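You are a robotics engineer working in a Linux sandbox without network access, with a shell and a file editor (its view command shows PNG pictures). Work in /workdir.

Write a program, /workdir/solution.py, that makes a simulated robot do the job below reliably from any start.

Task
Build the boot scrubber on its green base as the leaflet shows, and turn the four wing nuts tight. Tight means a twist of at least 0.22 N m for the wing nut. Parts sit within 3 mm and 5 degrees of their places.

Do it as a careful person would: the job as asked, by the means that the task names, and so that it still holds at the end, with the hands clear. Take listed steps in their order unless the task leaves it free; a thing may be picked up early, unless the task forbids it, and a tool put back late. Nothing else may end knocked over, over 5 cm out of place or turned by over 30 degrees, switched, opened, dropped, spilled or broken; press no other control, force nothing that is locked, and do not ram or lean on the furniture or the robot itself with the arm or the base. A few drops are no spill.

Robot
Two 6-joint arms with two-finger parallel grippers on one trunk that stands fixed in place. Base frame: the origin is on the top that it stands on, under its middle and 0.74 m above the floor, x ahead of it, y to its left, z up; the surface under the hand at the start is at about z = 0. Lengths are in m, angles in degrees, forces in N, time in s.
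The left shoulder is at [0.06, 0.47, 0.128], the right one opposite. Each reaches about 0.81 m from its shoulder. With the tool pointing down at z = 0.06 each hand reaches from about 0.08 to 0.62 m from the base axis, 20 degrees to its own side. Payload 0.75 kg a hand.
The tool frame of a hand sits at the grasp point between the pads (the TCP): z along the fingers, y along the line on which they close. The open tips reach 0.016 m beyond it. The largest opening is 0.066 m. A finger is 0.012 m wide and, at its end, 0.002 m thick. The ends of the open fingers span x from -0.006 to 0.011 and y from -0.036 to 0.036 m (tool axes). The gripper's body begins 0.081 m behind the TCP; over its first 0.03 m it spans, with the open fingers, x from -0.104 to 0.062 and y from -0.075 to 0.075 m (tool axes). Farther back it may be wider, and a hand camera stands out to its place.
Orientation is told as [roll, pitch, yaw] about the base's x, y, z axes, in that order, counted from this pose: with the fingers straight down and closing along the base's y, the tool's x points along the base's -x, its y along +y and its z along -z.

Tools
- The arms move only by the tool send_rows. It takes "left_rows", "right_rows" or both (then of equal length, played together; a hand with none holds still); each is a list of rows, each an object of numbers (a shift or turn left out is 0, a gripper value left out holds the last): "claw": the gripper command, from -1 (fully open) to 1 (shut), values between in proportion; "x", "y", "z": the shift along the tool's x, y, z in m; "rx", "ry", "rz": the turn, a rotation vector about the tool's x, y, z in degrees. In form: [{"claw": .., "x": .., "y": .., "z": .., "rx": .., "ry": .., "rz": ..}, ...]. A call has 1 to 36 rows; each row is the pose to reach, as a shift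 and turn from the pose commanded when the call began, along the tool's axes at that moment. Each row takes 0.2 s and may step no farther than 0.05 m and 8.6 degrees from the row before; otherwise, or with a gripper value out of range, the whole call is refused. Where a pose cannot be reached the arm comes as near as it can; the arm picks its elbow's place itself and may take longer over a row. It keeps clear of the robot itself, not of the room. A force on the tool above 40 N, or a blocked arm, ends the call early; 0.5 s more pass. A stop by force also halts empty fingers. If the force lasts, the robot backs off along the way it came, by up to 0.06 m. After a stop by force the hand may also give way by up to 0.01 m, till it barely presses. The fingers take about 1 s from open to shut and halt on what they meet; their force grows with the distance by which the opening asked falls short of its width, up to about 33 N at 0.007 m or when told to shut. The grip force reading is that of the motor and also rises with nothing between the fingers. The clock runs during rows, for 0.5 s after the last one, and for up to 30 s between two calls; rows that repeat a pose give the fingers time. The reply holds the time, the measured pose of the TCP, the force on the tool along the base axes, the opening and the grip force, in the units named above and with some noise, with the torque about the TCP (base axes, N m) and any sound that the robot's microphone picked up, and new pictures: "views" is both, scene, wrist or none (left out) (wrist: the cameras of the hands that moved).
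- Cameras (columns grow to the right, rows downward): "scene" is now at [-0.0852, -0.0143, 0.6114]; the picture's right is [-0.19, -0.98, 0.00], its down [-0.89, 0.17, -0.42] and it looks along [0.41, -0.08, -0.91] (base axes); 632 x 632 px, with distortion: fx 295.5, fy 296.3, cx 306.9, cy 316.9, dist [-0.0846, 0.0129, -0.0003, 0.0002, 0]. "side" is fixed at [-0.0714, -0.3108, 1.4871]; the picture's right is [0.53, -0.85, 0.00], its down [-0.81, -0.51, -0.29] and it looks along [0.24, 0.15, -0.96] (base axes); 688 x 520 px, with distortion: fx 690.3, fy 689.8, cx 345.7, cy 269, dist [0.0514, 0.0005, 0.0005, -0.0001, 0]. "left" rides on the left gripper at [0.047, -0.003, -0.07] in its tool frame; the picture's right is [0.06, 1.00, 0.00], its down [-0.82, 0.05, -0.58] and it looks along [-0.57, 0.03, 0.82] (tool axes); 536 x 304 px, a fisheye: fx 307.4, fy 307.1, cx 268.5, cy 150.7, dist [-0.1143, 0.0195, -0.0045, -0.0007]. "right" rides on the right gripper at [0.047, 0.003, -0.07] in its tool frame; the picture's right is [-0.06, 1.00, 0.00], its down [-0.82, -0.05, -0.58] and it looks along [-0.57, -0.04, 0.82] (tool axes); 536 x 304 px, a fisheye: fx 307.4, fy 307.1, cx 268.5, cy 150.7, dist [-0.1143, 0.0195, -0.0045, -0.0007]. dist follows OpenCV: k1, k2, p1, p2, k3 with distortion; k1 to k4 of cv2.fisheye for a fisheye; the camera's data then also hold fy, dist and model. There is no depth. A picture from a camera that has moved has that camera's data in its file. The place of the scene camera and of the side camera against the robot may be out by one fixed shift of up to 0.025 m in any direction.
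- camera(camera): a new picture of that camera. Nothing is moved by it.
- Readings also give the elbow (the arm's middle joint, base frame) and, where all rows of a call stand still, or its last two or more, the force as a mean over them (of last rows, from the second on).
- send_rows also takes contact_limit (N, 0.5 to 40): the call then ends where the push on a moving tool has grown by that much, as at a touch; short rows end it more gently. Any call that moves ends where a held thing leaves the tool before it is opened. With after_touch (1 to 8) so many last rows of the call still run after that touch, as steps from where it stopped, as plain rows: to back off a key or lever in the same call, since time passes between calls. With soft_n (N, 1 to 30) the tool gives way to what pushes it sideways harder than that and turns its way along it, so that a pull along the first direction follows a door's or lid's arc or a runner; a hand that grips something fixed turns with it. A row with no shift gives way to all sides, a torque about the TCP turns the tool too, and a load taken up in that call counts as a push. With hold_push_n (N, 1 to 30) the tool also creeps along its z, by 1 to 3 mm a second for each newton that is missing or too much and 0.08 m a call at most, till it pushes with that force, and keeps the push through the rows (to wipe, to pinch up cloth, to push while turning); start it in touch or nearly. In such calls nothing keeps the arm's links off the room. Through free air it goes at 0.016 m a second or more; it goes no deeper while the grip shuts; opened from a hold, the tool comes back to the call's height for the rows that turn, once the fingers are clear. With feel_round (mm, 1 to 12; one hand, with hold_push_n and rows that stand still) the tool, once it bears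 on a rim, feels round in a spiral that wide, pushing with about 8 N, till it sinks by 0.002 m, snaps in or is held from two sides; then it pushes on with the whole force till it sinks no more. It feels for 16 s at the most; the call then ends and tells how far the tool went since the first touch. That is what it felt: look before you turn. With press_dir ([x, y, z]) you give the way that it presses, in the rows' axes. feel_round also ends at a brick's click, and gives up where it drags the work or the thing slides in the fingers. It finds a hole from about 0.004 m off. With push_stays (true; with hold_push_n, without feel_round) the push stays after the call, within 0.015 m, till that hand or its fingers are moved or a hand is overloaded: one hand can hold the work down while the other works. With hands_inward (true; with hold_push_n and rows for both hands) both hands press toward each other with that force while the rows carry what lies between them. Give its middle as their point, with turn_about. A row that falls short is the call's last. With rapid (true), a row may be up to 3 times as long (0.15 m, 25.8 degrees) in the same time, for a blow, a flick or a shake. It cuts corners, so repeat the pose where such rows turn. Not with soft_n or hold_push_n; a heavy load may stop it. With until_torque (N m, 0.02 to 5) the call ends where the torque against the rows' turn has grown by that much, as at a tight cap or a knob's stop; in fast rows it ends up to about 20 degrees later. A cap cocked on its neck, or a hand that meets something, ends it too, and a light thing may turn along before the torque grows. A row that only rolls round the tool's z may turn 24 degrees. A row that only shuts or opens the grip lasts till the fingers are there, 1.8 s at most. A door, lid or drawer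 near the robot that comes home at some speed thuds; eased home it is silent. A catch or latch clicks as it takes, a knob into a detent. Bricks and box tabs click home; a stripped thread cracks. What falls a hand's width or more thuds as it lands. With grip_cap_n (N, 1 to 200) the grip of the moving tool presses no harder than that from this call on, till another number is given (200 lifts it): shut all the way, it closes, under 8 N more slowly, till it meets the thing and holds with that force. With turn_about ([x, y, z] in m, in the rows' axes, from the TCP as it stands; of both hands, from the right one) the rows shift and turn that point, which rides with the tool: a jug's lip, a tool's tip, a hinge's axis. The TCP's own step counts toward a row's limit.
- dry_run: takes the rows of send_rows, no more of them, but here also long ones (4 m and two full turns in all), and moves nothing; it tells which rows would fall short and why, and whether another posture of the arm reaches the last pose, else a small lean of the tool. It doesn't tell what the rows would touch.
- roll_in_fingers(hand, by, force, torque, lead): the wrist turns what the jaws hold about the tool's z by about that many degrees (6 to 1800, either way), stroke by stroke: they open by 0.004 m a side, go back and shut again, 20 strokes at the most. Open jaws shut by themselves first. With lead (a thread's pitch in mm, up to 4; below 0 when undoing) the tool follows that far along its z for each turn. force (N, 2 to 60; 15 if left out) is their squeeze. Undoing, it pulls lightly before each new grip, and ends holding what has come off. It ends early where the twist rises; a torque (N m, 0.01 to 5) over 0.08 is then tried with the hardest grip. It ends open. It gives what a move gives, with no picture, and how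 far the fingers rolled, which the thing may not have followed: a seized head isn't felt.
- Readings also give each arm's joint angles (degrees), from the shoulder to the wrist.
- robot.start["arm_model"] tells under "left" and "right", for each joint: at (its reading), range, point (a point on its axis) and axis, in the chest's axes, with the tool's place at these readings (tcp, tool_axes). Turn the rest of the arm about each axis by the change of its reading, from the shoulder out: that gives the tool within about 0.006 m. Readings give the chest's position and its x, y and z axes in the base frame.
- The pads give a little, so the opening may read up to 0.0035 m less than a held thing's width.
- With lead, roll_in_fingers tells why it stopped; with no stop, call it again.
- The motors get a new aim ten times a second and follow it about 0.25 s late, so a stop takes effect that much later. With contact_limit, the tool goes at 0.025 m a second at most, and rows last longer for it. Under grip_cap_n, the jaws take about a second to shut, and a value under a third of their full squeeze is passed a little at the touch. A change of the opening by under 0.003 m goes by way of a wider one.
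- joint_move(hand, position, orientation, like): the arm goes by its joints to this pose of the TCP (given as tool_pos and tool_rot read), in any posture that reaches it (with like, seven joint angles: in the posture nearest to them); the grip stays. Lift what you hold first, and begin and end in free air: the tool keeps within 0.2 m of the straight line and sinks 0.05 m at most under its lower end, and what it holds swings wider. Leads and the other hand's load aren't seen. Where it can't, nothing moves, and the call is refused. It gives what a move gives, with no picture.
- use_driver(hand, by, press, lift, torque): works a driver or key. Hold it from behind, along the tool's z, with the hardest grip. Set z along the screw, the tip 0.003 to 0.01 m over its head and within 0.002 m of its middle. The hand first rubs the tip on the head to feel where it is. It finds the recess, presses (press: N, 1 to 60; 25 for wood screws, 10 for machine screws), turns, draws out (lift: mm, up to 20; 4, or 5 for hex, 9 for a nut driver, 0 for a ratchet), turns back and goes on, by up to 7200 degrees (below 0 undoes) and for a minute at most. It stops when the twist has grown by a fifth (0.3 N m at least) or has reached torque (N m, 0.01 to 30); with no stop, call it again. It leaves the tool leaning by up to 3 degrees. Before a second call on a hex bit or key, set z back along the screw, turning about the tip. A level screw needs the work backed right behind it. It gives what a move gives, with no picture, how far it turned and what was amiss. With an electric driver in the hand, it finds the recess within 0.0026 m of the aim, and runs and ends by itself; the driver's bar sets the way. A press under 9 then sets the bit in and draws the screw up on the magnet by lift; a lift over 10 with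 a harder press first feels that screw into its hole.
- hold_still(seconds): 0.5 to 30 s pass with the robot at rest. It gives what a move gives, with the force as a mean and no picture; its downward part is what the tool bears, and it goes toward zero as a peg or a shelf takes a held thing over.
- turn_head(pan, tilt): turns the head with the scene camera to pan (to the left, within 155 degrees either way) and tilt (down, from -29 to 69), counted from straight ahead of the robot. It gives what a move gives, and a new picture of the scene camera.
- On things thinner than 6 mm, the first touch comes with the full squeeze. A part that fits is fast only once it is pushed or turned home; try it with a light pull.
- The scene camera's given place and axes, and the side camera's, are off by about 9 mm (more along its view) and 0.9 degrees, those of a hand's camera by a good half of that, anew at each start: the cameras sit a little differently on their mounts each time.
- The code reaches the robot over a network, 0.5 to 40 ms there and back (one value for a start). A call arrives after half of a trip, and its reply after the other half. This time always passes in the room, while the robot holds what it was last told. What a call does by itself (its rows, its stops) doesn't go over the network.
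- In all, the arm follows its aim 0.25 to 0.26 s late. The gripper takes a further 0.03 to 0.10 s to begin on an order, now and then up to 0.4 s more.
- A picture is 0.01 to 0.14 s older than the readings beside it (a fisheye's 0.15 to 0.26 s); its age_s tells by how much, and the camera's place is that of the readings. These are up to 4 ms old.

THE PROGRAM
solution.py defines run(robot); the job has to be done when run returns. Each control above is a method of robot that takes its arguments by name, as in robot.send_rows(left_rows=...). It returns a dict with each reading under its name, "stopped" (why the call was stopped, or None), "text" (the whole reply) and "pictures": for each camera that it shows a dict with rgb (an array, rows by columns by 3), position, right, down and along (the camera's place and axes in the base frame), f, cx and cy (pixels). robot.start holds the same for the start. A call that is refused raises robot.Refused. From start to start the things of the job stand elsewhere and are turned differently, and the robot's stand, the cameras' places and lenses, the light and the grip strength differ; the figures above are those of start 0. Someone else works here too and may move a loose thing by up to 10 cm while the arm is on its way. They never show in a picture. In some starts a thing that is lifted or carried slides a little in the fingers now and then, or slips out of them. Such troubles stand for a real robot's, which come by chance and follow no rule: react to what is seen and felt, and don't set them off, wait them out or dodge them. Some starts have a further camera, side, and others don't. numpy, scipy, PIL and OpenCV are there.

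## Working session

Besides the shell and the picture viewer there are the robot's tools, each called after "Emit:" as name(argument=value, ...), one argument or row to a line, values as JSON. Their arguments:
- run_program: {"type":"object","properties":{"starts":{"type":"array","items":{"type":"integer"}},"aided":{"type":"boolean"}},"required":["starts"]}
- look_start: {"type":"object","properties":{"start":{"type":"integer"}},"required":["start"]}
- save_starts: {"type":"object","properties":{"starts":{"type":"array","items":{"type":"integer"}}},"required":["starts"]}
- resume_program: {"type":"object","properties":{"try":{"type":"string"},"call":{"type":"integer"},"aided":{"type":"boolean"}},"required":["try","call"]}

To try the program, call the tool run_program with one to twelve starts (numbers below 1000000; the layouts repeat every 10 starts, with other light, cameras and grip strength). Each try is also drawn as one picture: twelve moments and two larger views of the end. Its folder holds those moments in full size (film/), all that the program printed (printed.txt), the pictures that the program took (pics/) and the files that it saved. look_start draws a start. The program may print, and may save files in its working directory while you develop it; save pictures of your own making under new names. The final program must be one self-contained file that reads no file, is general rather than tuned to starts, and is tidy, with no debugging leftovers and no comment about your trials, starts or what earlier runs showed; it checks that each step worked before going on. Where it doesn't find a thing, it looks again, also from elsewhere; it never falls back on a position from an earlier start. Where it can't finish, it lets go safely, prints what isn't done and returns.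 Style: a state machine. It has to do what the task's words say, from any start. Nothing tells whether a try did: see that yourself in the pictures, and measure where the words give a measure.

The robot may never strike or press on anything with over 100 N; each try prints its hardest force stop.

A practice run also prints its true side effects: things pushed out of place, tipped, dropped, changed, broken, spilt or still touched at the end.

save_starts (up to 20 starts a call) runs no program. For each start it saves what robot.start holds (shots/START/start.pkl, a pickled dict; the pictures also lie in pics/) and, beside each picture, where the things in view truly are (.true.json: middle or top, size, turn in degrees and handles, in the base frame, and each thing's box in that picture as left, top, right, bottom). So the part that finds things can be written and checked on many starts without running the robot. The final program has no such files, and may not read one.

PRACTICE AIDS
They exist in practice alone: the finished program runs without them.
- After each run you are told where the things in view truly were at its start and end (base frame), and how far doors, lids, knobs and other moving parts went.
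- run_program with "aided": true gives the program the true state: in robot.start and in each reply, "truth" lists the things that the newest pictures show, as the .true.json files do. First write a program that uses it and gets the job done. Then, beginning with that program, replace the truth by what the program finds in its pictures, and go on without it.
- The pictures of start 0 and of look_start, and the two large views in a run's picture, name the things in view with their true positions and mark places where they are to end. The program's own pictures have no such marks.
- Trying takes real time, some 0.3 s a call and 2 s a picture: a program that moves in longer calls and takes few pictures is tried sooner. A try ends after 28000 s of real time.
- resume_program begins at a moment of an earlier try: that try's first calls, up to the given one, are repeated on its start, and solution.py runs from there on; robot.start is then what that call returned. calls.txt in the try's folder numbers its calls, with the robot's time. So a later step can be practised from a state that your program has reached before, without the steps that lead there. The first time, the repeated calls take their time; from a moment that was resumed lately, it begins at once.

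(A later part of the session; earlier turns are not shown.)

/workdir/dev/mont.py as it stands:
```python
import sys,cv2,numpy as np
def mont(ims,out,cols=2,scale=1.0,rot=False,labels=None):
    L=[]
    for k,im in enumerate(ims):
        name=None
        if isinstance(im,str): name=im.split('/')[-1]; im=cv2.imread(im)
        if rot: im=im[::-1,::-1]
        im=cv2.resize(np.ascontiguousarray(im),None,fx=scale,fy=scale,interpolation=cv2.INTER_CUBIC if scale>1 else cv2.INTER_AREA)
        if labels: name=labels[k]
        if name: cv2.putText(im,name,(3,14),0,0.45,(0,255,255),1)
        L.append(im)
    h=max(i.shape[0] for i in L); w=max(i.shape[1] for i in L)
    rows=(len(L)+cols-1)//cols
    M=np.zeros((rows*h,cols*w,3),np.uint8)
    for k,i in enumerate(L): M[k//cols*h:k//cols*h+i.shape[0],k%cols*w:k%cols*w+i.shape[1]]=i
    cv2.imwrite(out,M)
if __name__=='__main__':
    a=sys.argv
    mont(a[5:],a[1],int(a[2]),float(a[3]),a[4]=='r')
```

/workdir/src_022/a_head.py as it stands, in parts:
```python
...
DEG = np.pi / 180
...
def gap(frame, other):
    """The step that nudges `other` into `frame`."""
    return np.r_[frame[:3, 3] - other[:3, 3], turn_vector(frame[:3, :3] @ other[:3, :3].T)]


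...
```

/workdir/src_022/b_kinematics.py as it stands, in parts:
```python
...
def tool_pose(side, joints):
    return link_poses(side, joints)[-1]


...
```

```bash
cd /workdir; for r in runs/02[012]_start*; do [ -f $r/log.txt ] || continue; echo -n "${r#runs/} "; grep -E "sight_fingers" $r/log.txt | awk '{s=0;t=0;for(i=6;i<=11;i++){split($i,a,"/");s+=a[1];t+=a[2]}; printf "F%.2f z%s ", s/t,$15}'; grep sight_base $r/log.txt | awk '{split($6,a,"/"); printf "%.2f ",a[1]/a[2]}';  grep -E "adjust" $r/log.txt | tail -1 | cut -d' ' -f4-; done; cd runs/022_start54; python3 ../../dev/mont.py /workdir/v/a.png 3 0.8 6 pics/00[1-7]_left.png d023_1_sight_base.jpg d037_6_sight_base.jpg d039_7_sight_base.jpg; ls pics | head -20
```

```text
020_start30 F0.62 z9.4 F0.60 z-3.8 0.88 0.90 0.90 0.93 0.92 0.40 0.92 0.85 0.88 0.89 0.89 adjust 0.73 [ 315.49 -148.2     2.58] 0.21
020_start31 F0.60 z-7.2 F0.64 z12.2 0.87 0.92 0.83 0.93 0.84 0.88 0.83 0.90 0.87 0.87 adjust 1.03 [265.26 100.82   2.19] 0.42
020_start33 F0.65 z1.3 F0.63 z-4.5 0.86 0.91 0.83 0.91 0.93 0.93 0.84 0.95 0.92 0.83 adjust 0.72 [311.6  149.3    2.68] -0.39
020_start34 F0.59 z-13.3 F0.62 z-1.9 0.83 0.57 0.90 0.75 0.85 0.89 0.91 0.87 0.92 0.86 adjust 1.32 [321.04  41.8    2.06] -1.22
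020_start35 F0.58 z-6.0 F0.62 z4.9 0.85 0.58 0.81 0.83 0.89 0.82 0.87 0.79 0.82 0.87 adjust 1.02 [317.29  54.5    2.45] 0.27
020_start36 F0.64 z-5.3 F0.64 z-3.6 0.87 0.92 0.91 0.84 0.91 0.92 0.92 0.87 0.87 0.92 adjust 0.71 [314.69 148.24   2.92] -0.35
020_start38 F0.28 z12.3 F0.08 z4.3 F0.19 z12.1 F0.08 z5.6 F0.19 z12.8 F0.08 z5.9 F0.19 z12.3 F0.08 z5.3 F0.26 z12.2 020_start39 F0.56 z-2.6 F0.61 z1.3 0.82 0.74 0.87 0.80 0.84 0.88 0.91 0.93 0.86 0.91 adjust 1.02 [315.73  51.07   2.48] 0.09
021_start41 F0.58 z-4.6 F0.63 z-4.5 0.87 0.93 0.86 0.89 0.56 0.88 0.86 0.89 0.86 0.83 adjust 1.51 [265.99 100.41   2.89] 0.37
021_start42 F0.62 z10.2 F0.63 z-10.1 0.59 0.90 0.92 0.92 0.90 0.85 0.62 0.81 0.81 0.90 adjust 2.13 [308.5  -48.22   2.21] -0.18
021_start46 F0.65 z-6.2 F0.63 z3.0 0.90 0.93 0.89 0.88 0.62 0.84 0.84 0.90 0.90 0.85 adjust 1.14 [315.95 148.77   2.73] 0.16
021_start48 F0.63 z11.2 F0.65 z-1.8 0.63 0.90 0.91 0.92 0.92 0.86 0.89 0.80 0.85 0.81 adjust 1.21 [ 315.98 -152.79    2.33] -0.28
022_start50 F0.66 z10.0 F0.64 z5.0 0.89 0.92 0.86 0.90 0.92 0.86 0.92 0.86 0.86 0.89 adjust 0.68 [ 315.28 -148.48    2.64] 0.05
022_start51 F0.57 z-2.5 F0.64 z-0.3 0.88 0.92 0.86 0.92 0.61 0.87 0.79 0.79 0.84 0.80 adjust 1.16 [266.35 100.69   2.56] 0.57
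022_start52 F0.59 z3.4 F0.64 z-4.3 0.91 0.93 0.86 0.87 0.86 0.89 0.28 0.88 0.85 0.89 0.93 adjust 0.83 [308.42 -47.83   2.07] 0.56
022_start53 F0.65 z-4.1 F0.65 z3.0 0.87 0.91 0.85 0.89 0.68 0.90 0.83 0.93 0.90 0.71 adjust 1.32 [310.76 148.76   2.74] -0.51
022_start54 F0.58 z-19.9 F0.62 z0.2 0.56 0.55 0.87 0.57 0.91 0.25 0.46 0.91 0.89 0.88 0.88 adjust 4.07 [323.19  42.11   2.88] -0.74
022_start55 F0.65 z11.5 F0.60 z0.2 0.86 0.85 0.78 0.82 0.85 0.51 0.88 0.87 0.84 0.84 adjust 1.54 [315.52  53.82   2.82] 0.25
022_start56 F0.60 z-7.7 F0.66 z-1.8 0.88 0.89 0.89 0.82 0.87 0.91 0.83 0.93 0.87 0.87 adjust 0.69 [315.54 148.9    2.55] -0.31
022_start57 F0.62 z-5.0 F0.64 z8.3 0.84 0.89 0.83 0.89 0.74 0.66 0.62 0.92 0.86 0.94 adjust 1.92 [318.29  98.64   2.67] -0.15
022_start58 F0.66 z6.9 F0.62 z-0.3 0.68 0.90 0.91 0.94 0.88 0.91 0.90 0.85 0.92 0.90 adjust 1.21 [ 317.02 -152.85    2.82] -0.16
022_start59 F0.61 z-4.4 F0.59 z-2.4 0.88 0.13 0.86 0.92 0.93 0.85 0.82 0.88 0.86 0.77 0.75 adjust 0.91 [317.29  51.95   2.45] 0.51
000_left.json
000_left.png
000_right.json
000_right.png
000_scene.json
000_scene.png
000_side.json
000_side.png
006_left.json
006_left.png
009_left.json
009_left.png
011_left.json
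011_left.png
016_right.json
016_right.png
018_right.json
018_right.png
020_right.json
020_right.png
```

View /workdir/v/a.png

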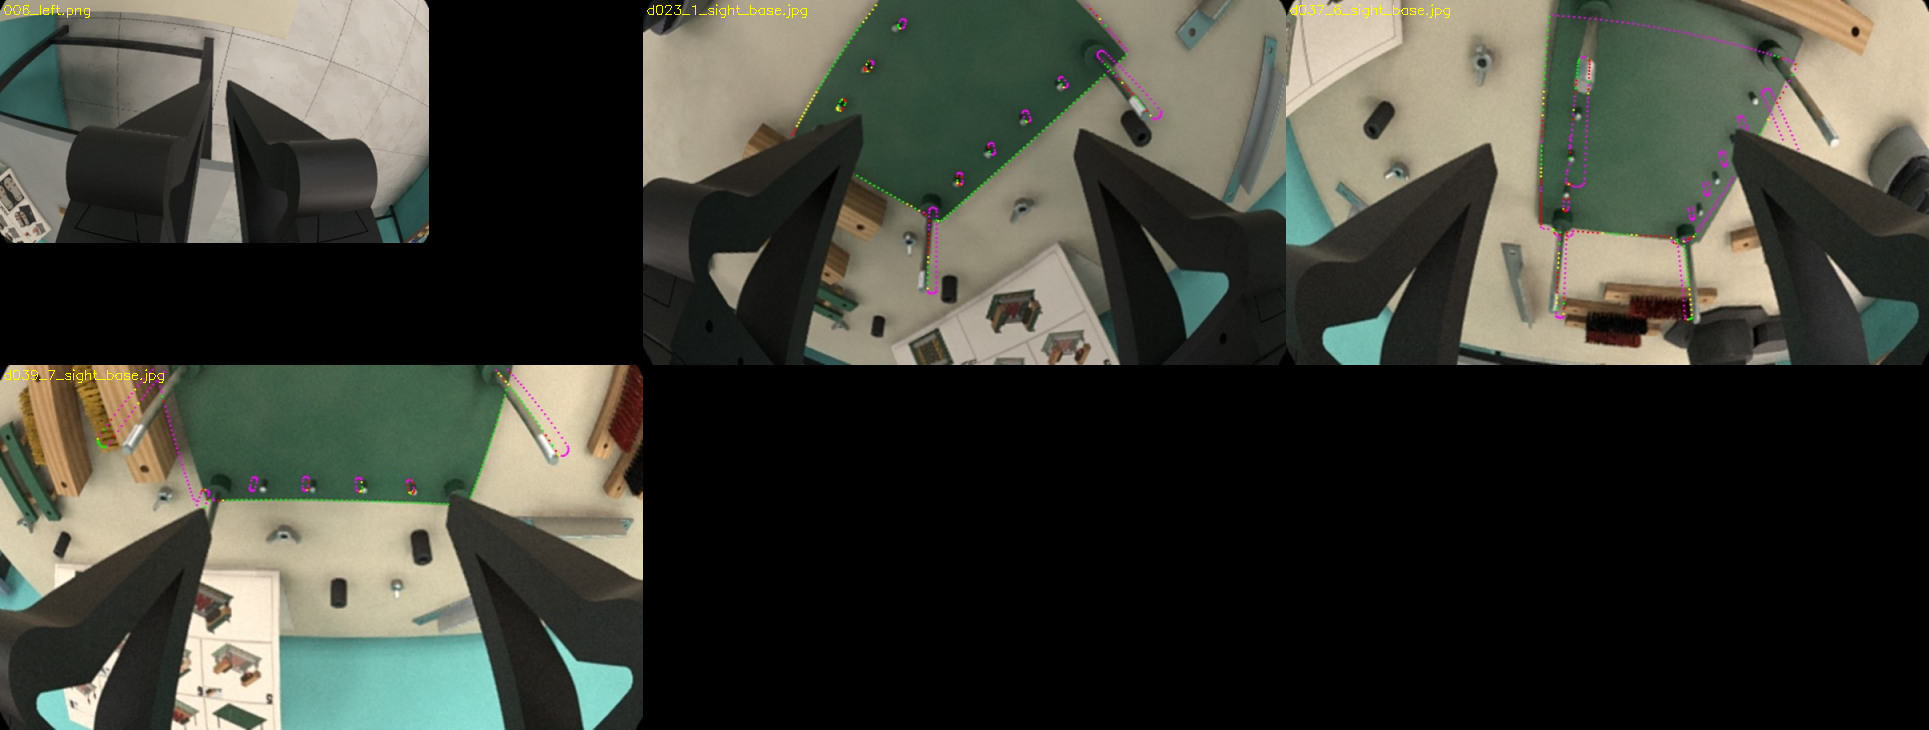

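```bash
cd /workdir; cat src/g_arm.py
```

```text
# ---------------------------------------------------------------- driving one arm

WIDE_OPEN, EMPTY = 0.066, 1.5 * MM
PAD = np.array([3.6, 0, 16]) * MM
FRICTION = np.array([0.26, 0, 0, 0.15, 0.1, 0.15]) * DEG
SAG_PER_TORQUE, FRICTION_PER_SAG = 0.155 * DEG, 0.64
JOINT_SIGNS = {"left": np.array([-1, 1, 1, -1, 1, -1]), "right": np.ones(6)}


class Setback(Exception):
    """A step did not work out; the state machine decides how to go on."""


def between(start, end, fractions):
    step = gap(end, start)
    return [nudged(start, step * fraction) for fraction in fractions]


def eased(count):
    """Fractions of a way that start and end gently."""
    return (1 - np.cos(np.linspace(0, np.pi, int(np.ceil(count * np.pi / 2)) + 2)[1:])) / 2


class Arm:
    """Knows where an arm truly is, and brings it to a pose in spite of its soft joints."""

    def __init__(self, robot, side):
        self.robot, self.side = robot, side
        self.lens = View(robot.start["pictures"][side])
        self.given_mount = inverse(read_pose(robot.start, side)) @ self.lens.given
        self.mount, self.calibration, self.correction = self.given_mount, np.zeros(6), np.zeros(6)
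        self.finger_sighting, self.base_sightings = None, []
        self.load, self.trim = 0.0, np.zeros((2, 6))
        self.shut = False
        self.note(robot.start)
        self.lose_aim()

    def note(self, reply):
        self.reply, self.opening = reply, reply[self.side + "_opening"]
        self.reading = joints_for(self.side, read_pose(reply, self.side))

    def lose_aim(self):
        """After a stop the commanded pose is only known roughly."""
        self.aim, self.aim_age = self.reading + self.lag_band(self.reading).mean(0), np.inf

    def correct(self, tool=None):
        """Takes the hand to be at the pose where it was seen; with none, goes by the calibration alone."""
        self.correction = 0 if tool is None else joints_for(self.side, tool) - self.reading - self.calibration

    @property
    def offsets(self):
        return self.calibration + self.correction

    @property
    def joints(self):
        return self.reading + self.offsets

    @property
    def tool(self):
        return tool_pose(self.side, self.joints)

    def effort(self, tool, start=None):
        """Roughly the seconds that the way to a pose takes."""
        change = abs(joints_for(self.side, tool) - (self.joints if start is None else start))
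        return (change / DEG / (20, 20, 20, 30, 30, 30)).max()

    def bodies(self, joints=None, opening=None):
        return arm_bodies(self.side, self.joints if joints is None else joints,
                          self.opening if opening is None else opening)

    def reaches(self, tool, margin=2 * DEG):
        reading = joints_for(self.side, tool) - self.offsets
        return bool(((reading > LOWEST + margin) & (reading < HIGHEST - margin)).all())

    def leaned(self, tool):
        """The pose, leaned about the fingertips as little as it takes to be within easy reach."""
        tip = carry(tool, PAD)
        axis = np.cross(unit((tip - SHOULDERS[self.side]) * (1, 1, 0)), Z)
        for angle in np.arange(0, 8, 0.25) * DEG:
            result = pose(tip, turn(axis * angle)) @ pose(-tip) @ tool
            if joints_for(self.side, result)[2] - self.offsets[2] > 33 * DEG:
                break
        return result

    def look(self):
        view = View(self.robot.camera(camera=self.side)["pictures"][self.side])
        self.reading = joints_for(self.side, view.given @ inverse(self.given_mount))
        view.frame, view.screens = self.tool @ self.mount, finger_bodies(self.tool, self.opening)
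        return view

    def imagine(self, tool):
        """The camera as it would stand with the open hand at a pose; its picture is not to be used."""
        self.lens.frame, self.lens.screens = tool @ self.mount, finger_bodies(tool, WIDE_OPEN)
        return self.lens

    def lag_band(self, joints):
        """By how much the command has to lead a joint that moves down (first row) or up."""
        links = link_poses(self.side, joints)
        outward = links[0][:3, 0]
        elbow, wrist, tool = ((links[i][:3, 3] - SHOULDERS[self.side]) @ outward for i in (2, 4, 6))
        moments = 0.86 * wrist + (0.41 + self.load) * tool + np.array([0.81, -1.27 - self.load]) * elbow
        sag = np.r_[0, -SAG_PER_TORQUE * 9.81 * moments, 0, 0, 0]
        friction = FRICTION + FRICTION_PER_SAG * abs(sag)
        return sag + np.outer(SIGNS, friction) + self.trim

    def send(self, aims, opening=None, **options):
        """Sends commanded joint angles as rows. Returns why the call was stopped, if it was."""
        back = inverse(tool_pose(self.side, self.aim))
        rows = []
        for aim in aims:
            step = (gap(back @ tool_pose(self.side, aim), pose()) / (1, 1, 1, DEG, DEG, DEG)).round(6)
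            rows.append(dict(zip(("x", "y", "z", "rx", "ry", "rz"), map(float, step))))
        if opening is not None:
            rows[0]["claw"] = float(np.clip(1 - 2 * opening / WIDE_OPEN, -1, 1))
            self.shut = opening == 0
        self.note(self.robot.send_rows(**{self.side + "_rows": rows}, **options))
        self.aim, self.aim_age = aims[-1], self.aim_age + 1
        if "left the tool" in (self.reply["stopped"] or ""):
            self.shut = False
        if self.reply["stopped"] or any("out of reach" in key for key in self.reply):
            self.lose_aim()
        return self.reply["stopped"]

    def play(self, path, opening=None, free=True, **options):
        """Follows true joint angles. A move through free air also teaches how the joints lag."""
        if np.isnan(path).any():
            raise Setback("a pose is out of reach")
        last, (low, high) = self.reading, self.lag_band(self.reading)
        slack = np.clip((self.aim - last - low) / np.maximum(high - low, 1e-4), 0, 1)
        aims, speed = [self.aim], 3 if options.get("rapid") else 1
        for joints in np.array(path) - self.offsets:
            slack = np.clip(slack + (joints - last) / (0.12 * DEG), 0, 1)
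            low, high = self.lag_band(joints)
            aim, last = joints + low + slack * (high - low), joints
            aims += list(np.linspace(aims[-1], aim, int(self.stride(aims[-1], aim) / speed) + 2)[1:])
        for first in range(1, len(aims), 36):
            if self.aim is not aims[first - 1]:
                return "out of reach"
            if self.send(aims[first:first + 36], opening, **options):
                return self.reply["stopped"]
        if free:
            short = np.clip(last - self.reading, -0.5 * DEG, 0.5 * DEG)
            gain = 0.35 + 0.08 * np.array([slack < 0.2, slack > 0.8])
            self.trim = np.clip(0.95 * self.trim + gain * short, -0.8 * DEG, 0.8 * DEG)
        return None

    def stride(self, start, end):
        """The length of a move, in the longest rows that the robot takes."""
        rates = np.array([jacobian(self.side, joints) @ (end - start) for joints in np.linspace(start, end, 3)])
        return max(norm(rates[:, :3]).max() / 0.047, norm(rates[:, 3:]).max() / (8.2 * DEG))

    def glide(self, tool, speed=0.1, **options):
        """Moves in a straight line."""
        if self.aim_age == np.inf and options.get("free", True):
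            self.renew_aim()
        step = gap(tool, self.tool)
        count = max(norm(step[:3]) / (0.2 * speed), norm(step[3:]) / (6.5 * DEG))
        poses = between(self.tool, tool, eased(count)) + [tool]
        return self.play([joints_for(self.side, frame) for frame in poses], **options)

    def swing(self, waypoints, **options):
        """Moves through free air by the joints."""
        if self.aim_age > 8:
            self.renew_aim()
        path = [self.joints]
        for joints in waypoints:
            start = path[-1]
            path += [start + (joints - start) * fraction for fraction in eased(1.13 * self.stride(start, joints))]
        return self.play(path[1:] + path[-1:], **options)

    def renew_aim(self):
        """Rows count from the commanded pose, of which one slowly loses track; this tells it anew."""
        frame = tool_pose(self.side, self.aim)
        angles = Rotation.from_matrix(frame[:3, :3] @ DOWN).as_euler("xyz", degrees=True)
        like = np.insert(self.aim * JOINT_SIGNS[self.side] / DEG, 2, 0)
        with contextlib.suppress(self.robot.Refused):
            self.note(self.robot.joint_move(hand=self.side, position=frame[:3, 3].tolist(),
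                                            orientation=angles.tolist(), like=like.tolist()))
            self.aim_age = np.inf if self.reply["stopped"] else 0

    def miss(self, tool, points):
        return norm((carry(tool, points) - carry(self.tool, points)) * (1, 1, 0.4)).max()

    def settle(self, tool, points, tolerance, tries=4):
        """Corrects the pose till the given points of the tool's frame are near enough to their places."""
        for _ in range(tries):
            if self.miss(tool, points) < tolerance or self.glide(tool, 0.01, contact_limit=15):
                break
        return self.miss(tool, points)

    def set_opening(self, opening):
        self.send([self.aim], opening)
        return self.opening
```

```bash
cd /workdir; grep -n SETBACK runs/022_start52/log.txt | cut -c1-130; N=$(grep -n SETBACK runs/022_start52/log.txt | head -1 | cut -d: -f1); sed -n "$((N-62)),$((N+22))p" runs/022_start52/log.txt | cut -c1-190
```

```text
1101:[988 2176 c59] SETBACK run_down Setback('the fingers did not close on the wing nut') 
1168:[1007 2239 c66] SETBACK grasp Setback('the wing nut has been moved') 
1221:[1026 2299 c70] SETBACK grasp Setback('the fingers did not get down') 
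1426:[1171 2691 c82] SETBACK search Setback('no wing nut is found that can be taken') 
1436:[1185 2733 c83] SETBACK search Setback('no wing nut is found that can be taken') 
1446:[1199 2774 c84] SETBACK search Setback('no wing nut is found that can be taken') 
1455:[1212 2815 c85] SETBACK choose Setback('no part gets to its seat') 
1460:[1218 2836 c85] SETBACK search Setback('no wing nut is found that can be taken') 
1470:[1229 2862 c86] SETBACK search Setback('no wing nut is found that can be taken') 
1480:[1243 2903 c87] SETBACK search Setback('no wing nut is found that can be taken') 
1490:[1257 2945 c88] SETBACK search Setback('no wing nut is found that can be taken') 
1499:[1270 2986 c89] SETBACK choose Setback('no part gets to its seat') 
[920 1998 c58]      glide r z 138.4 err [-0.3 -0.2  3.9  0.3  0.  -0.2] F [0.3, -2.1, 6.7] o 16.4 
[922 1998 c58]    fit d922_5_measure_held.jpg 45/50 80/112 | -0.6 0.5 -0.2 -0.1 0.2 -0.1
[922 1998 c58]    fit d922_6_measure_held.jpg 56/82 15/28 19/20 33/54 41/50 77/113 | -0.0 0.9 -0.0 -0.2 -0.1 -0.1 | 0.3 0.1 -0.3 -0.0 0.6 -0.5 | -0.1 0.0 -0.2 -0.0 0.0 -0.0
[922 1998 c58]   held 0.63 True from target [ 1.   1.9 10.5  1.8 -0.8  0. ] in hand [ 2.9  0.1  1.6  0.  -0.1 -0.5]
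[922 1998 c58]   on_pegs False
[923 2006 c58]   FEEL (np.float64(0.006999999999999997), 0.003)
[924 2007 c58]      glide r z 137.6 err [-1.5 -1.8  0.4 -0.2  0.1  0.2] F [-5.2, -11.4, -1.5] o 16.4 
[926 2007 c58]    fit d926_7_measure_held.jpg 44/48 80/112 | -0.5 0.5 -0.2 -0.1 0.2 -0.1
[926 2007 c59]    fit d926_8_measure_held.jpg 59/85 17/29 18/19 29/53 40/48 76/111 | -0.1 0.9 0.2 -0.2 -0.1 -0.1 | 0.1 0.1 -0.2 -0.1 0.2 -0.3 | -0.0 0.0 -0.3 -0.0 0.1 -0.0
[926 2007 c59]   held 0.65 True from target [-0.8 -0.1  6.4  1.3 -0.5  0. ] in hand [ 2.7  0.1  1.4  0.1  0.  -0.8]
[926 2007 c59]   on_pegs True
[926 2007 c59] == start_nut
[929 2018 c59]      glide r z 143.0 err [-0.  -0.  -6.  -0.4  0.1 -0.2] F [-3.1, -9.4, -7.3] o 16.4 
[930 2019 c59]      glide r z 137.0 err [ 0.   0.   0.1  0.  -0.  -0.2] F [2.9, 10.3, -1.5] o 16.4 
[930 2019 c59] == run_down
[931 2020 c59]      open r 54.0 -> 54.2
[933 2025 c59]      glide r z 138.2 err [ 0.7 -1.1 -1.4 -0.5  0.1 -0.3] F [-3.8, -10.6, -2.7] o 54.2 
[934 2026 c59]      glide r z 138.2 err [-0.2 -1.8 -1.1 -0.4  0.2 -0.2] F [0.7, 2.6, -1.6] o 54.2 
[935 2027 c59]      open r 0.0 -> 16.4
[936 2034 c59]     torque 0.1 J6 89.0 z 9.2 o 16.4 F [-3.6, -10.6, 0.4]
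[937 2035 c59]      open r 54.0 -> 54.2
[939 2038 c59]      glide r z 137.7 err [ 0.2  1.2 -0.9  0.4  0.1 -0.2] F [-2.4, -4.9, -1.0] o 54.2 
[940 2040 c59]      glide r z 137.7 err [ 0.8  0.4 -0.7  0.1 -0.2  0.1] F [-2.0, -6.8, -1.9] o 54.2 
[941 2041 c59]      open r 0.0 -> 16.4
[942 2051 c59]     torque 0.1 J6 88.7 z 6.4 o 16.4 F [2.9, 10.6, 0.6]
[943 2052 c59]      open r 54.0 -> 54.2
[945 2056 c59]      open r 0.0 -> 16.4
[946 2063 c59]     torque 0.07 J6 88.9 z 5.6 o 16.1 F [3.8, 10.5, 2.1]
[947 2064 c59]      open r 54.0 -> 54.2
[949 2068 c59]      glide r z 136.4 err [ 0.5  0.5  5.   0.5 -0.3 -0. ] F [-1.0, -3.4, -1.8] o 54.2 
[950 2070 c59]      glide r z 136.4 err [-0.8 -0.4 -2.1 -0.2  0.3  0.1] F [-0.7, -3.1, 1.0] o 54.2 
[951 2072 c59]      open r 0.0 -> 16.1
[952 2079 c59]     torque 0.08 J6 88.9 z 1.2 o 15.4 F [-4.5, -10.6, -4.5]
[953 2080 c59]      open r 54.0 -> 54.2
[955 2084 c59]      glide r z 135.8 err [-1.2  0.2 -0.3 -0.  -0.   0.1] F [1.7, 6.0, 1.5] o 54.2 
[956 2085 c59]      glide r z 135.8 err [-1.5 -0.9 -0.2 -0.3  0.1  0.1] F [-5.2, -10.5, -2.7] o 54.2 
[957 2087 c59]      open r 0.0 -> 15.4
[958 2094 c59]     torque 0.11 J6 88.7 z 5.0 o 15.4 F [-4.8, -10.5, 0.5]
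[959 2096 c59]      open r 54.0 -> 54.2
[961 2100 c59]      open r 0.0 -> 15.4
[962 2107 c59]     torque 0.09 J6 88.9 z 6.7 o 15.4 F [-0.2, 1.8, 0.5]
[963 2109 c59]      open r 54.0 -> 54.2
[965 2113 c59]      open r 0.0 -> 15.4
[966 2122 c59]     torque 0.07 J6 88.9 z 2.8 o 15.4 F [3.1, 11.0, 1.2]
[967 2123 c59]      open r 54.0 -> 54.2
[969 2127 c59]      glide r z 133.9 err [-0.4  1.8 -1.7  0.2  0.   0.1] F [0.1, -1.3, 0.1] o 54.2 
[970 2128 c59]      glide r z 133.9 err [-0.  -0.5  1.6  0.  -0.2  0.2] F [4.2, 11.4, 2.0] o 54.2 
[971 2130 c59]      open r 0.0 -> 15.4
[972 2137 c59]     torque 0.11 J6 89.0 z 4.8 o 15.4 F [-5.1, -11.2, -0.4]
[973 2139 c59]      open r 54.0 -> 54.2
[975 2143 c59]      glide r z 133.3 err [ 1.  -1.  -0.8 -0.2 -0.1 -0.3] F [-2.1, -10.2, -3.3] o 54.2 
[976 2144 c59]      glide r z 133.3 err [ 0.5 -0.5 -0.8 -0.1 -0.1 -0.2] F [-0.7, -3.2, -0.6] o 54.2 
[977 2146 c59]      open r 0.0 -> 15.4
[978 2151 c59]     torque 0.1 J6 88.5 z 1.7 o 15.4 F [-2.8, -7.1, 2.1]
[979 2152 c59]      open r 54.0 -> 54.2
[981 2156 c59]      glide r z 132.7 err [ 0.8 -0.   1.   0.2 -0.1  0.2] F [-1.2, -6.3, -0.6] o 54.2 
[982 2158 c59]      open r 0.0 -> 15.4
[983 2165 c59]     torque 0.13 J6 89.5 z 1.4 o 15.4 F [3.2, 10.6, 1.8]
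[984 2166 c59]      open r 54.0 -> 54.2
[986 2172 c59]      glide r z 132.0 err [ 7.7 -4.2  4.7  0.1 -0.4 -0.9] F [-1.6, -11.9, 2.5] o 54.2 
[987 2174 c59]      glide r z 132.0 err [ 7.4 -3.   4.8 -0.1 -0.2 -0.8] F [-0.8, -9.3, 5.6] o 53.6 
[988 2176 c59]      open r 0.0 -> 0.0
[988 2176 c59] SETBACK run_down Setback('the fingers did not close on the wing nut') 
[988 2176 c59] == recover
[989 2177 c59]      open r 8.0 -> 8.0
[990 2179 c59]      glide r z 151.1 err [-0.7  1.1  0.1  0.1  0.3  0.1] F [2.9, 8.3, 0.4] o 8.0 
[991 2182 c59]      glide r z 171.2 err [-0.3  0.3 -3.4 -0.4  0.1  0.1] F [-4.0, -8.7, -2.7] o 8.0 
[991 2182 c59] == look_at_seat
[995 2197 c60]   go_and_see r True
[996 2197 c60]    fit d996_9_find_on_pegs.jpg 4/11 | 0.5 0.1 0.0 -0.0 0.1 0.0
[996 2197 c60]    fit d996_0_find_on_pegs.jpg 9/86 | 0.0 0.0 0.3 0.0 0.0 -0.2
[996 2197 c60]    fit d996_1_find_on_pegs.jpg 15/85 | -0.1 0.0 0.1 -0.0 -0.0 1.0
[996 2197 c60]    fit d996_2_find_on_pegs.jpg 11/58 | -0.0 0.0 -0.5 -0.0 0.0 -0.1
[996 2197 c60]    fit d996_3_find_on_pegs.jpg 7/54 | -0.0 -0.0 -0.4 0.0 -0.0 0.1
[996 2197 c60]    fit d996_4_find_on_pegs.jpg 6/55 | -0.0 -0.1 -0.9 0.1 0.0 3.9
[996 2197 c60]    fit d996_5_find_on_pegs.jpg 9/79 | 0.0 0.0 -0.2 -0.0 0.0 -0.7
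[996 2197 c60]    fit d996_6_find_on_pegs.jpg 13/81 | -0.1 -0.0 0.3 0.0 -0.0 -1.5
[996 2197 c60]    fit d996_7_find_on_pegs.jpg 9/85 | 0.1 -0.0 -0.1 0.0 0.2 -1.6
[996 2197 c60]    fit d996_8_find_on_pegs.jpg 9/67 | -0.0 0.0 -0.0 -0.0 -0.0 -1.3
[996 2197 c60]    fit d996_9_find_on_pegs.jpg 13/62 | 0.1 -0.1 0.3 0.1 0.1 2.9
[996 2197 c60]    fit d996_0_find_on_pegs.jpg 10/66 | -0.0 0.1 -0.8 -0.0 -0.1 0.1
[996 2197 c60]    fit d996_1_find_on_pegs.jpg 8/68 | 0.0 0.0 0.0 -0.0 0.0 -0.1
[996 2197 c60] == choose
[1001 2215 c61]    fit d1001_2_track_base.jpg 37/41 | 0.3 3.9 -0.0 -0.0 -0.0 1.5
[1002 2224 c61]   go_and_see r True
```

```bash
cd /workdir; sed -n '983,990p' runs/022_start52/calls.txt | cut -c1-250; cat > dev/t40.py <<'E'
from rec import *
import sys
run=sys.argv[1]; t0,t1=map(float,sys.argv[2:4])
M=pickle.load(open('/workdir/runs/%s/moves.pkl'%run,'rb'))
np.set_printoptions(suppress=True,linewidth=200,precision=1)
for side,(ta,aim0,read0,_),aims,tb,read,load,stop,free,last,trim,o in M:
    if t0<=ta<=t1:
        print(side[0],'%.0f-%.0f'%(ta,tb),len(aims),'aim',aims[-1]/DEG,'read',read/DEG,'tcp aim-read',gap(tool_pose(side,aims[-1]),tool_pose(side,read))[:3]*1e3,'STOP' if stop else '',o)
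E
cd dev; python3 t40.py 022_start52 2137 2177
```

```text
983 2165.1 s send_rows
984 2166.2 s send_rows
985 2168.9 s send_rows
986 2171.8 s send_rows
987 2174.4 s send_rows
988 2175.9 s send_rows
989 2176.8 s send_rows
990 2179.3 s send_rows
r 2137-2139 1 aim [69.9 47.1 31.9  1.2 96.8 89.6] read [70.2 47.7 32.9  1.2 97.1 89.2] tcp aim-read [ 4.   1.9 10.4]  {}
r 2139-2141 10 aim [ 71.2  45.1  33.2   1.   96.3 -90.1] read [ 70.8  46.9  34.3   1.   95.9 -89.3] tcp aim-read [-4.1  2.2 23.8]  {'rapid': True}
r 2141-2143 5 aim [ 71.2  46.8  32.5   1.1  96.3 -90.1] read [ 70.9  47.2  33.9   0.9  96.  -89.7] tcp aim-read [-2.4  3.4 11.2]  {'contact_limit': 15}
r 2143-2144 4 aim [ 71.3  46.9  32.4   1.2  96.3 -90.1] read [ 71.   47.2  33.9   0.9  95.9 -89.7] tcp aim-read [-2.7  3.4 11.6]  {'contact_limit': 15}
r 2144-2146 1 aim [ 71.3  46.9  32.4   1.2  96.3 -90.1] read [ 71.   47.2  34.    0.9  96.1 -89.8] tcp aim-read [-2.4  4.4 12. ]  {}
r 2146-2151 26 aim [70.  47.1 31.9  1.3 96.7 89.2] read [70.4 47.7 33.2  1.3 96.8 88.5] tcp aim-read [ 4.9  1.9 12. ]  {'until_torque': 0.2}
r 2151-2152 1 aim [70.  47.1 31.9  1.3 96.7 89.2] read [70.4 47.8 32.9  1.2 96.8 89.1] tcp aim-read [ 4.3  1.2 11.4]  {}
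r 2152-2155 10 aim [ 71.3  45.1  33.2   1.1  96.2 -90.4] read [ 70.9  47.1  34.1   1.   96.  -89.8] tcp aim-read [-3.   2.1 24.4]  {'rapid': True}
r 2155-2156 4 aim [ 71.3  46.8  32.5   1.1  96.  -90.4] read [ 70.9  47.   34.    1.   95.6 -90.4] tcp aim-read [-2.3  3.7 10.1]  {'contact_limit': 15}
r 2156-2158 1 aim [ 71.3  46.8  32.5   1.1  96.  -90.4] read [ 71.   47.4  33.5   1.   96.4 -90.4] tcp aim-read [-1.6  4.9 11.7]  {}
r 2158-2165 26 aim [70.  45.4 32.9  1.1 96.4 89.7] read [70.4 47.3 33.9  1.  96.3 89.5] tcp aim-read [ 4.5  0.2 24.7]  {'until_torque': 0.2}
r 2165-2166 1 aim [70.  45.4 32.9  1.1 96.4 89.7] read [70.4 47.2 34.1  1.  96.2 89.6] tcp aim-read [ 4.2  0.6 24.4]  {}
r 2166-2169 10 aim [ 71.3  46.2  32.5   1.1  96.7 -89.9] read [ 70.2  47.6  32.7   0.4  97.  -89.6] tcp aim-read [-12.5   5.4  15.2]  {'rapid': True}
r 2169-2172 11 aim [ 71.3  47.   32.5   1.3  96.6 -89.9] read [ 70.3  47.   33.5   0.7  96.5 -89.7] tcp aim-read [-10.9   6.2   5.3]  {'contact_limit': 15}
r 2172-2174 10 aim [ 71.5  47.5  31.7   1.4  96.5 -90. ] read [ 70.3  47.9  31.8   0.8  97.5 -89.8] tcp aim-read [-12.2   8.2   4.4]  {'contact_limit': 15}
r 2174-2176 1 aim [ 71.5  47.5  31.7   1.4  96.5 -90. ] read [ 71.4  48.3  32.1   1.1  96.4 -89.7] tcp aim-read [-2.2  1.4  9.9]  {}
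r 2176-2177 1 aim [ 71.5  47.5  31.7   1.4  96.5 -90. ] read [ 71.4  48.4  31.9   1.1  96.6 -89.7] tcp aim-read [-2.1  1.5 10. ]  {}
r 2177-2179 8 aim [ 71.6  43.5  33.1   1.4  95.2 -89.9] read [ 71.4  45.9  32.9   1.4  95.6 -89.8] tcp aim-read [-1.7  0.1 22.7]  {'contact_limit': 22}
```

View /workdir/runs/022_start52/d996_9_find_on_pegs.jpg

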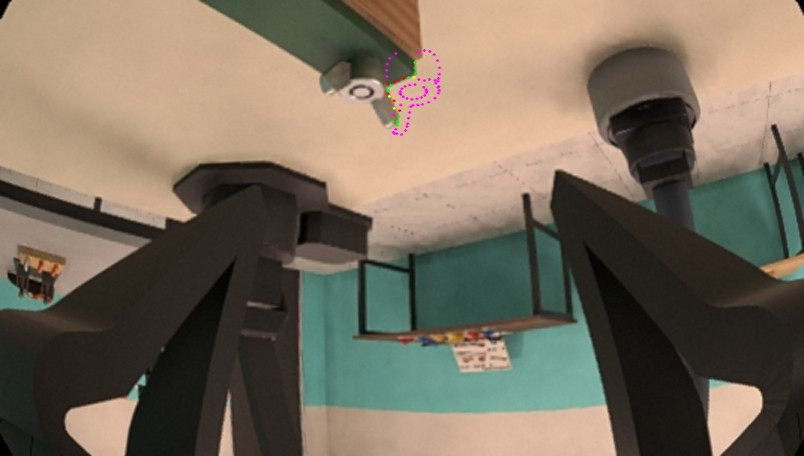

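```bash
cd /workdir; awk -F'[][ ]' '$2>=996 && $2<=1175' runs/022_start52/log.txt | grep -v -E "glide|open|agree|torque|try_posture|find_on_pegs|fit .*measure_held" | cut -c1-170 | head -70
```

```text
[996 2197 c60] == choose
[1001 2215 c61]    fit d1001_2_track_base.jpg 37/41 | 0.3 3.9 -0.0 -0.0 -0.0 1.5
[1002 2224 c61]   go_and_see r True
[1003 2224 c61]    fit d1003_3_track_base.jpg 73/76 | -1.0 -1.4 -0.0 0.0 -0.0 -0.0
[1003 2224 c62] stock win(511,-91) win(236,67)
[1003 2224 c62] == inspect right wing nut seat None tilt 8 at [511. -92.   0.] 85 to [140.   0.]
[1004 2230 c62]   go_and_see r True
[1005 2230 c65]   pinpoint True [506.7 -86.7  -0.1] -85.3
[1005 2230 c66] == grasp right wing nut seat None tilt 8 at [507. -87.  -0.] -85 to [140.   0.]
[1007 2239 c66]    fit d1007_0_still_there.jpg 0/85 | 0.0 0.0 0.0 0.0 0.0 0.0
[1007 2239 c66]   still_there False
[1007 2239 c66] SETBACK grasp Setback('the wing nut has been moved') 
[1007 2239 c66] == recover
[1008 2240 c66] == choose
[1013 2257 c66] stock win(435,-105) win(506,-86)
[1013 2257 c66] == inspect right wing nut seat 1 tilt 0 at [ 435. -106.    0.] 85 to [245.  86.]
[1016 2271 c66]   go_and_see r True
[1017 2271 c70]   pinpoint True [ 431.5 -113.3   -0.3] -77.7
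[1017 2271 c70] == grasp right wing nut seat None tilt 36 at [ 432. -113.   -0.] -78 to [140.   0.]
[1020 2288 c70]    fit d1020_7_still_there.jpg 52/79 | -0.0 0.0 -0.1 -0.0 0.0 -0.0
[1020 2288 c70]   still_there True
[1026 2299 c70] SETBACK grasp Setback('the fingers did not get down') 
[1026 2299 c70] == recover
[1034 2315 c70] == choose
[1040 2331 c71] stock win(429,-113) win(506,-86)
[1040 2331 c71] == inspect right wing nut seat None tilt 45 at [ 429. -113.   -0.] -82 to [140.   0.]
[1042 2343 c71]   go_and_see r True
[1043 2343 c74]   pinpoint True [ 428.8 -113.4   -0. ] 98.5
[1043 2343 c74] == grasp right wing nut seat None tilt 45 at [ 429. -113.   -0.] 98 to [140.   0.]
[1046 2355 c75]    fit d1046_4_still_there.jpg 41/78 | 0.0 -0.0 -0.1 -0.0 -0.0 0.6
[1046 2355 c75]   still_there True
[1054 2369 c75] == lay_down
[1059 2391 c75] !! send_rows  {} ['right hand out of reach, approached as far as the arm can']
[1060 2392 c75] !! send_rows  {} ['right hand out of reach, approached as far as the arm can']
[1063 2396 c75] == choose
[1063 2396 c75] == inspect left wing nut seat 3 tilt 0 at [140.   0.   0.] 45 to [381.  77.]
[1069 2431 c75]   go_and_see l True
[1070 2431 c78]   pinpoint True [140.6   0.2  -0.5] 40.4
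[1070 2431 c78] == grasp left wing nut seat 3 tilt 0 at [141.   0.  -0.] 40 to [381.  77.]
[1073 2439 c78]    fit d1073_1_still_there.jpg 51/83 | -0.1 -0.1 -0.0 0.0 -0.0 0.5
[1073 2439 c78]   still_there True
[1078 2449 c78] == bring
[1082 2474 c79]   go_and_see r True
[1082 2474 c79] == align
[1084 2474 c79]   held 0.65 True from target [ 0.9  2.7 34.7 -1.1 -0.1  0. ] in hand [ 0.6  0.  -1.3  0.1  0.9 -0.8]
[1088 2477 c80]   held 0.73 True from target [ 1.5  2.  21.4  4.4 -0.5  0. ] in hand [ 2.4 -0.   0.1  0.1 -3.7 -1.1]
[1088 2477 c80] == insert
[1093 2484 c80]   held 0.63 True from target [-0.2  0.   7.4 -0.6  0.2 -0. ] in hand [ 2.  -0.  -0.2  0.1 -3.  -1. ]
[1093 2484 c80]   on_pegs True
[1093 2484 c80] == start_nut
[1097 2496 c80] == run_down
[1144 2635 c81] == tighten
[1154 2646 c81] == verify
[1158 2649 c81]    fit d1158_8_verify.jpg 73/103 19/32 106/119 117/127 22/25 77/81 | -0.1 1.1 -3.2 0.1 1.0 2.4 | 2.3 -1.1 -0.9 0.2 -0.1 0.4 | -1.0 -0.1 -0.3 -0.0 -0.3 -0.
[1158 2649 c81] == count_in
[1158 2649 c81] == choose
[1158 2649 c81] == inspect right wing nut seat None tilt 8 at [507. -87.  -0.] -85 to [140.   0.]
[1161 2666 c81]   go_and_see r True
[1162 2666 c81]   pinpoint False [506.7 -86.7  -0.1] -85.3
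[1163 2669 c81]   go_and_see r True
[1164 2669 c81]   pinpoint False [506.7 -86.7  -0.1] -85.3
[1164 2669 c82] == choose
[1164 2669 c82] == search
[1169 2686 c82] stock 
[1169 2686 c82] == choose
[1169 2686 c82] == search
[1171 2691 c82] == choose
[1171 2691 c82] == search
[1171 2691 c82] SETBACK search Setback('no wing nut is found that can be taken') 
[1171 2691 c82] == recover
```

```bash
cd /workdir; grep -E "stock|SETBACK|== inspect.*scr" runs/022_start57/log.txt | cut -c1-230 | head -14; N=$(grep -n SETBACK runs/022_start58/log.txt | head -1 | cut -d: -f1); sed -n "$((N-14)),$((N+30))p" runs/022_start58/log.txt | cut -c1-200
```

```text
[50 114 c9] stock sid(263,-168) sid(318,-72) red(567,315) red(325,493) bla(447,384) bla(309,315) cov(267,-364) cov(287,-308) scr(497,455) spa(420,-316) spa(475,-101) spa(478,-374) spa(569,118) win(335,624) win(527,535) win(395,-18
[199 378 c16] stock sid(318,-72) sid(263,-168) cov(267,-364) cov(283,-304) scr(497,455) spa(419,-316) spa(476,-102) spa(478,-374) spa(568,118) win(587,63) win(335,628) win(527,490) win(531,388) win(503,-52) win(527,444)
[199 378 c16] == inspect left scraper bar seat 0 tilt 0 at [498. 456.   0.] 91 to [250.  99.]
[239 471 c19] stock sid(259,-168) sid(316,-72) cov(267,-364) cov(287,-308) spa(417,-316) spa(477,-102) spa(478,-373) spa(568,118) win(395,-180) win(331,624) win(587,63) win(495,172)
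[241 477 c20] == inspect right scraper bar seat None tilt 0 at [ 447. -715.    0.] 89 to [140.   0.]
[252 510 c22] stock sid(261,-168) sid(316,-72) cov(267,-364) cov(287,-308) spa(416,-314) spa(474,-102) spa(479,-374) spa(567,117) win(335,628) win(393,-182) win(587,63) win(503,-52) win(491,172)
[252 510 c22] SETBACK search Setback('no scraper bar is found that can be taken') 
[255 515 c23] stock sid(261,-168) sid(318,-72) cov(267,-364) cov(287,-308) spa(418,-315) spa(474,-102) spa(479,-374) spa(571,118) win(395,-180) win(335,624) win(587,67) win(495,168) win(503,-48)
[260 530 c24] stock sid(259,-168) sid(318,-72) cov(267,-364) cov(287,-308) spa(416,-314) spa(475,-101) spa(478,-373) spa(571,119) win(335,632) win(391,-180) win(499,174) win(587,63) win(503,-52)
[262 536 c24] == inspect right scraper bar seat None tilt 0 at [ 446. -712.    0.] 91 to [140.   0.]
[272 568 c26] stock sid(263,-168) sid(320,-72) cov(267,-364) cov(287,-308) spa(419,-317) spa(476,-102) spa(478,-373) spa(571,118) win(335,630) win(499,176) win(591,63) win(387,-180) win(507,-52)
[272 568 c26] SETBACK search Setback('no scraper bar is found that can be taken') 
[275 574 c27] stock sid(259,-168) sid(318,-72) cov(267,-364) cov(287,-308) spa(416,-314) spa(476,-102) spa(477,-374) spa(571,120) win(335,628) win(587,63) win(391,-180) win(499,176) win(507,-52)
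[280 588 c28] stock sid(263,-168) sid(318,-72) cov(267,-364) cov(287,-308) spa(419,-316) spa(475,-103) spa(478,-374) spa(569,118) win(391,-180) win(587,65) win(335,628) win(495,176) win(507,-52)
[107 239 c11]   go_and_see r True
[108 239 c11]    fit d108_4_try_posture.jpg 97/112 | -0.3 0.2 1.1 -0.0 -0.1 -0.0
[108 239 c11]   pinpoint True [138.6   0.3   1.1] 90.0
[108 239 c11] == grasp right black sole brush seat 1 tilt 0 at [139.   0.   1.] 90 to [317. -84.]
[110 243 c11]    fit d110_5_still_there.jpg 24/24 | -0.2 1.0 0.2 0.0 -0.0 0.1
[110 243 c11]    agree 0.86 still_there
[110 243 c11]   still_there True
[111 244 c11]      glide r z 64.3 err [-0.7  0.2  0.6  0.  -0.1  0.5] F [-0.2, 0.2, 2.0] o 42.1 
[112 247 c11]      glide r z 29.3 err [ 0.1  0.1 -0.8  0.1  0.2  0.2] F [-0.4, 1.5, 1.3] o 42.1 
[113 249 c11]      glide r z 24.3 err [ 0.7 -0.1  0.  -0.3  0.1 -0.2] F [0.5, 0.5, 1.6] o 42.1 
[114 250 c11]      open r 0.0 -> 27.3
[115 252 c12]      glide r z 88.3 err [-0.2  0.2 -2.7 -0.3 -0.  -0.3] F [-0.6, -0.2, -3.8] o 27.3 
[115 252 c12] == bring
[116 260 c12] !! send_rows stopped in row 35 (right hand): the held thing left the tool; the commanded pose is now th {'heard': 'thud'} []
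[116 260 c12] SETBACK bring Setback('the right arm was stopped on its way') 
[116 260 c12] == recover
[117 261 c12]      open l 50.1 -> 50.3
[118 262 c12]      open r 8.0 -> 8.2
[118 262 c12] == look_at_seat
[120 266 c12]   go_and_see r True
[121 266 c12]    fit d121_6_find_on_pegs.jpg 163/196 | 0.8 0.1 0.9 -0.2 0.0 0.1
[121 266 c12]    fit d121_7_find_on_pegs.jpg 7/49 | -0.3 -0.0 0.3 0.0 -0.1 0.0
[121 266 c12]    fit d121_8_find_on_pegs.jpg 6/94 | 0.0 0.1 -0.4 -0.1 -0.1 -0.0
[121 266 c12] == choose
[126 282 c13] stock sid(308,-452) sid(264,-348) red(423,228) red(103,271) bla(318,-82) cov(315,-548) cov(319,-608) scr(495,115) scr(587,49) spa(431,-335) spa(479,-368) spa(458,-504) win(471,-256) win(
[126 282 c13] == inspect left red sole brush seat None tilt 0 at [423. 228.   0.] 88 to [140.   0.]
[128 292 c13]   go_and_see l True
[129 292 c13]    fit d129_9_try_posture.jpg 89/111 | -0.2 0.5 0.3 -0.0 0.0 -0.1
[129 292 c13]   pinpoint True [427.3 218.    0.3] 91.2
[129 292 c13] == grasp left red sole brush seat None tilt 0 at [427. 218.   0.] 91 to [140.   0.]
[132 296 c14]    fit d132_0_still_there.jpg 24/24 | -0.1 -0.5 0.1 -0.0 0.0 -0.0
[132 296 c14]    agree 0.78 still_there
[132 296 c14]   still_there True
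[133 298 c14]      glide l z 63.5 err [-1.3 -0.4  1.4 -0.  -0.2 -0.1] F [0.1, -1.4, 2.2] o 42.1 
[134 301 c14]      glide l z 28.5 err [ 0.2 -0.9 -1.2  0.1 -0.1 -0.1] F [-1.2, 0.1, 0.9] o 42.1 
[135 302 c14]      glide l z 23.5 err [ 0.4  0.1  0.3  0.1  0.  -0.1] F [-0.1, -0.8, 1.7] o 42.1 
[136 303 c14]      open l 0.0 -> 27.3
[137 306 c14]      glide l z 87.5 err [-0.2  2.1 -0.5 -0.1  0.  -0.2] F [-0.9, -1.0, -3.0] o 27.3 
[137 306 c14] == lay_down
[139 317 c14]      glide l z 27.0 err [-0.9  0.9 -1.3  0.3 -0.1  0. ] F [-0.1, 2.6, 2.2] o 27.3 
[140 318 c14]      glide l z 21.0 err [-0.3 -0.9  4.1 -0.3  0.1 -0.1] F [-0.1, 0.0, 12.5] o 27.3 
[141 320 c14]      open l 42.0 -> 42.1
[142 323 c14]      glide l z 80.1 err [-0.5  0.3 -1.1  0.1  0.1 -0.1] F [-0.1, -0.9, -2.8] o 42.1 
[142 323 c14] == choose
[142 323 c14] == inspect right red sole brush seat 0 tilt 0 at [140.   0.   0.] 90 to [ 317. -176.]
```

```bash
cd /workdir; ls runs/022_start57/pics | grep scene.png | head -8;  ls runs/022_start58/pics | grep scene.png | sed -n 8,14p; grep -n -E "SETBACK|== inspect.*black" runs/022_start58/log.txt | cut -c1-150 | head; cd runs; python3 ../dev/mont.py /workdir/v/a.png 3 0.9 6 022_start57/pics/000_side.png $(ls 022_start57/pics/*scene.png | sed -n 5p) 022_start58/d121_8_find_on_pegs.jpg
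```

```text
000_scene.png
020_scene.png
021_scene.png
022_scene.png
060_scene.png
061_scene.png
062_scene.png
228_scene.png
149_scene.png
150_scene.png
151_scene.png
275_scene.png
276_scene.png
277_scene.png
294_scene.png
24:[50 110 c9] == inspect right black sole brush seat 0 tilt 8 at [247.  36.   0.] 18 to [ 317. -222.]
72:[87 183 c10] == inspect left black sole brush seat None tilt 0 at [299. 192.   0.] 0 to [140.   0.]
92:[103 219 c11] == inspect right black sole brush seat 1 tilt 0 at [140.   0.   0.] -90 to [317. -84.]
107:[116 260 c12] SETBACK bring Setback('the right arm was stopped on its way') 
258:[247 552 c21] == inspect right black sole brush seat None tilt 36 at [ 135. -412.    0.] 109 to [ 100. -250.]
269:[259 584 c22] SETBACK search Setback('no black sole brush is found that can be taken') 
278:[273 621 c24] == inspect right black sole brush seat None tilt 36 at [ 136. -417.    0.] 109 to [ 100. -250.]
289:[285 654 c26] SETBACK search Setback('no black sole brush is found that can be taken') 
298:[300 692 c28] == inspect right black sole brush seat None tilt 36 at [ 135. -418.    0.] 109 to [ 100. -250.]
309:[311 723 c29] SETBACK search Setback('no black sole brush is found that can be taken') 
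```

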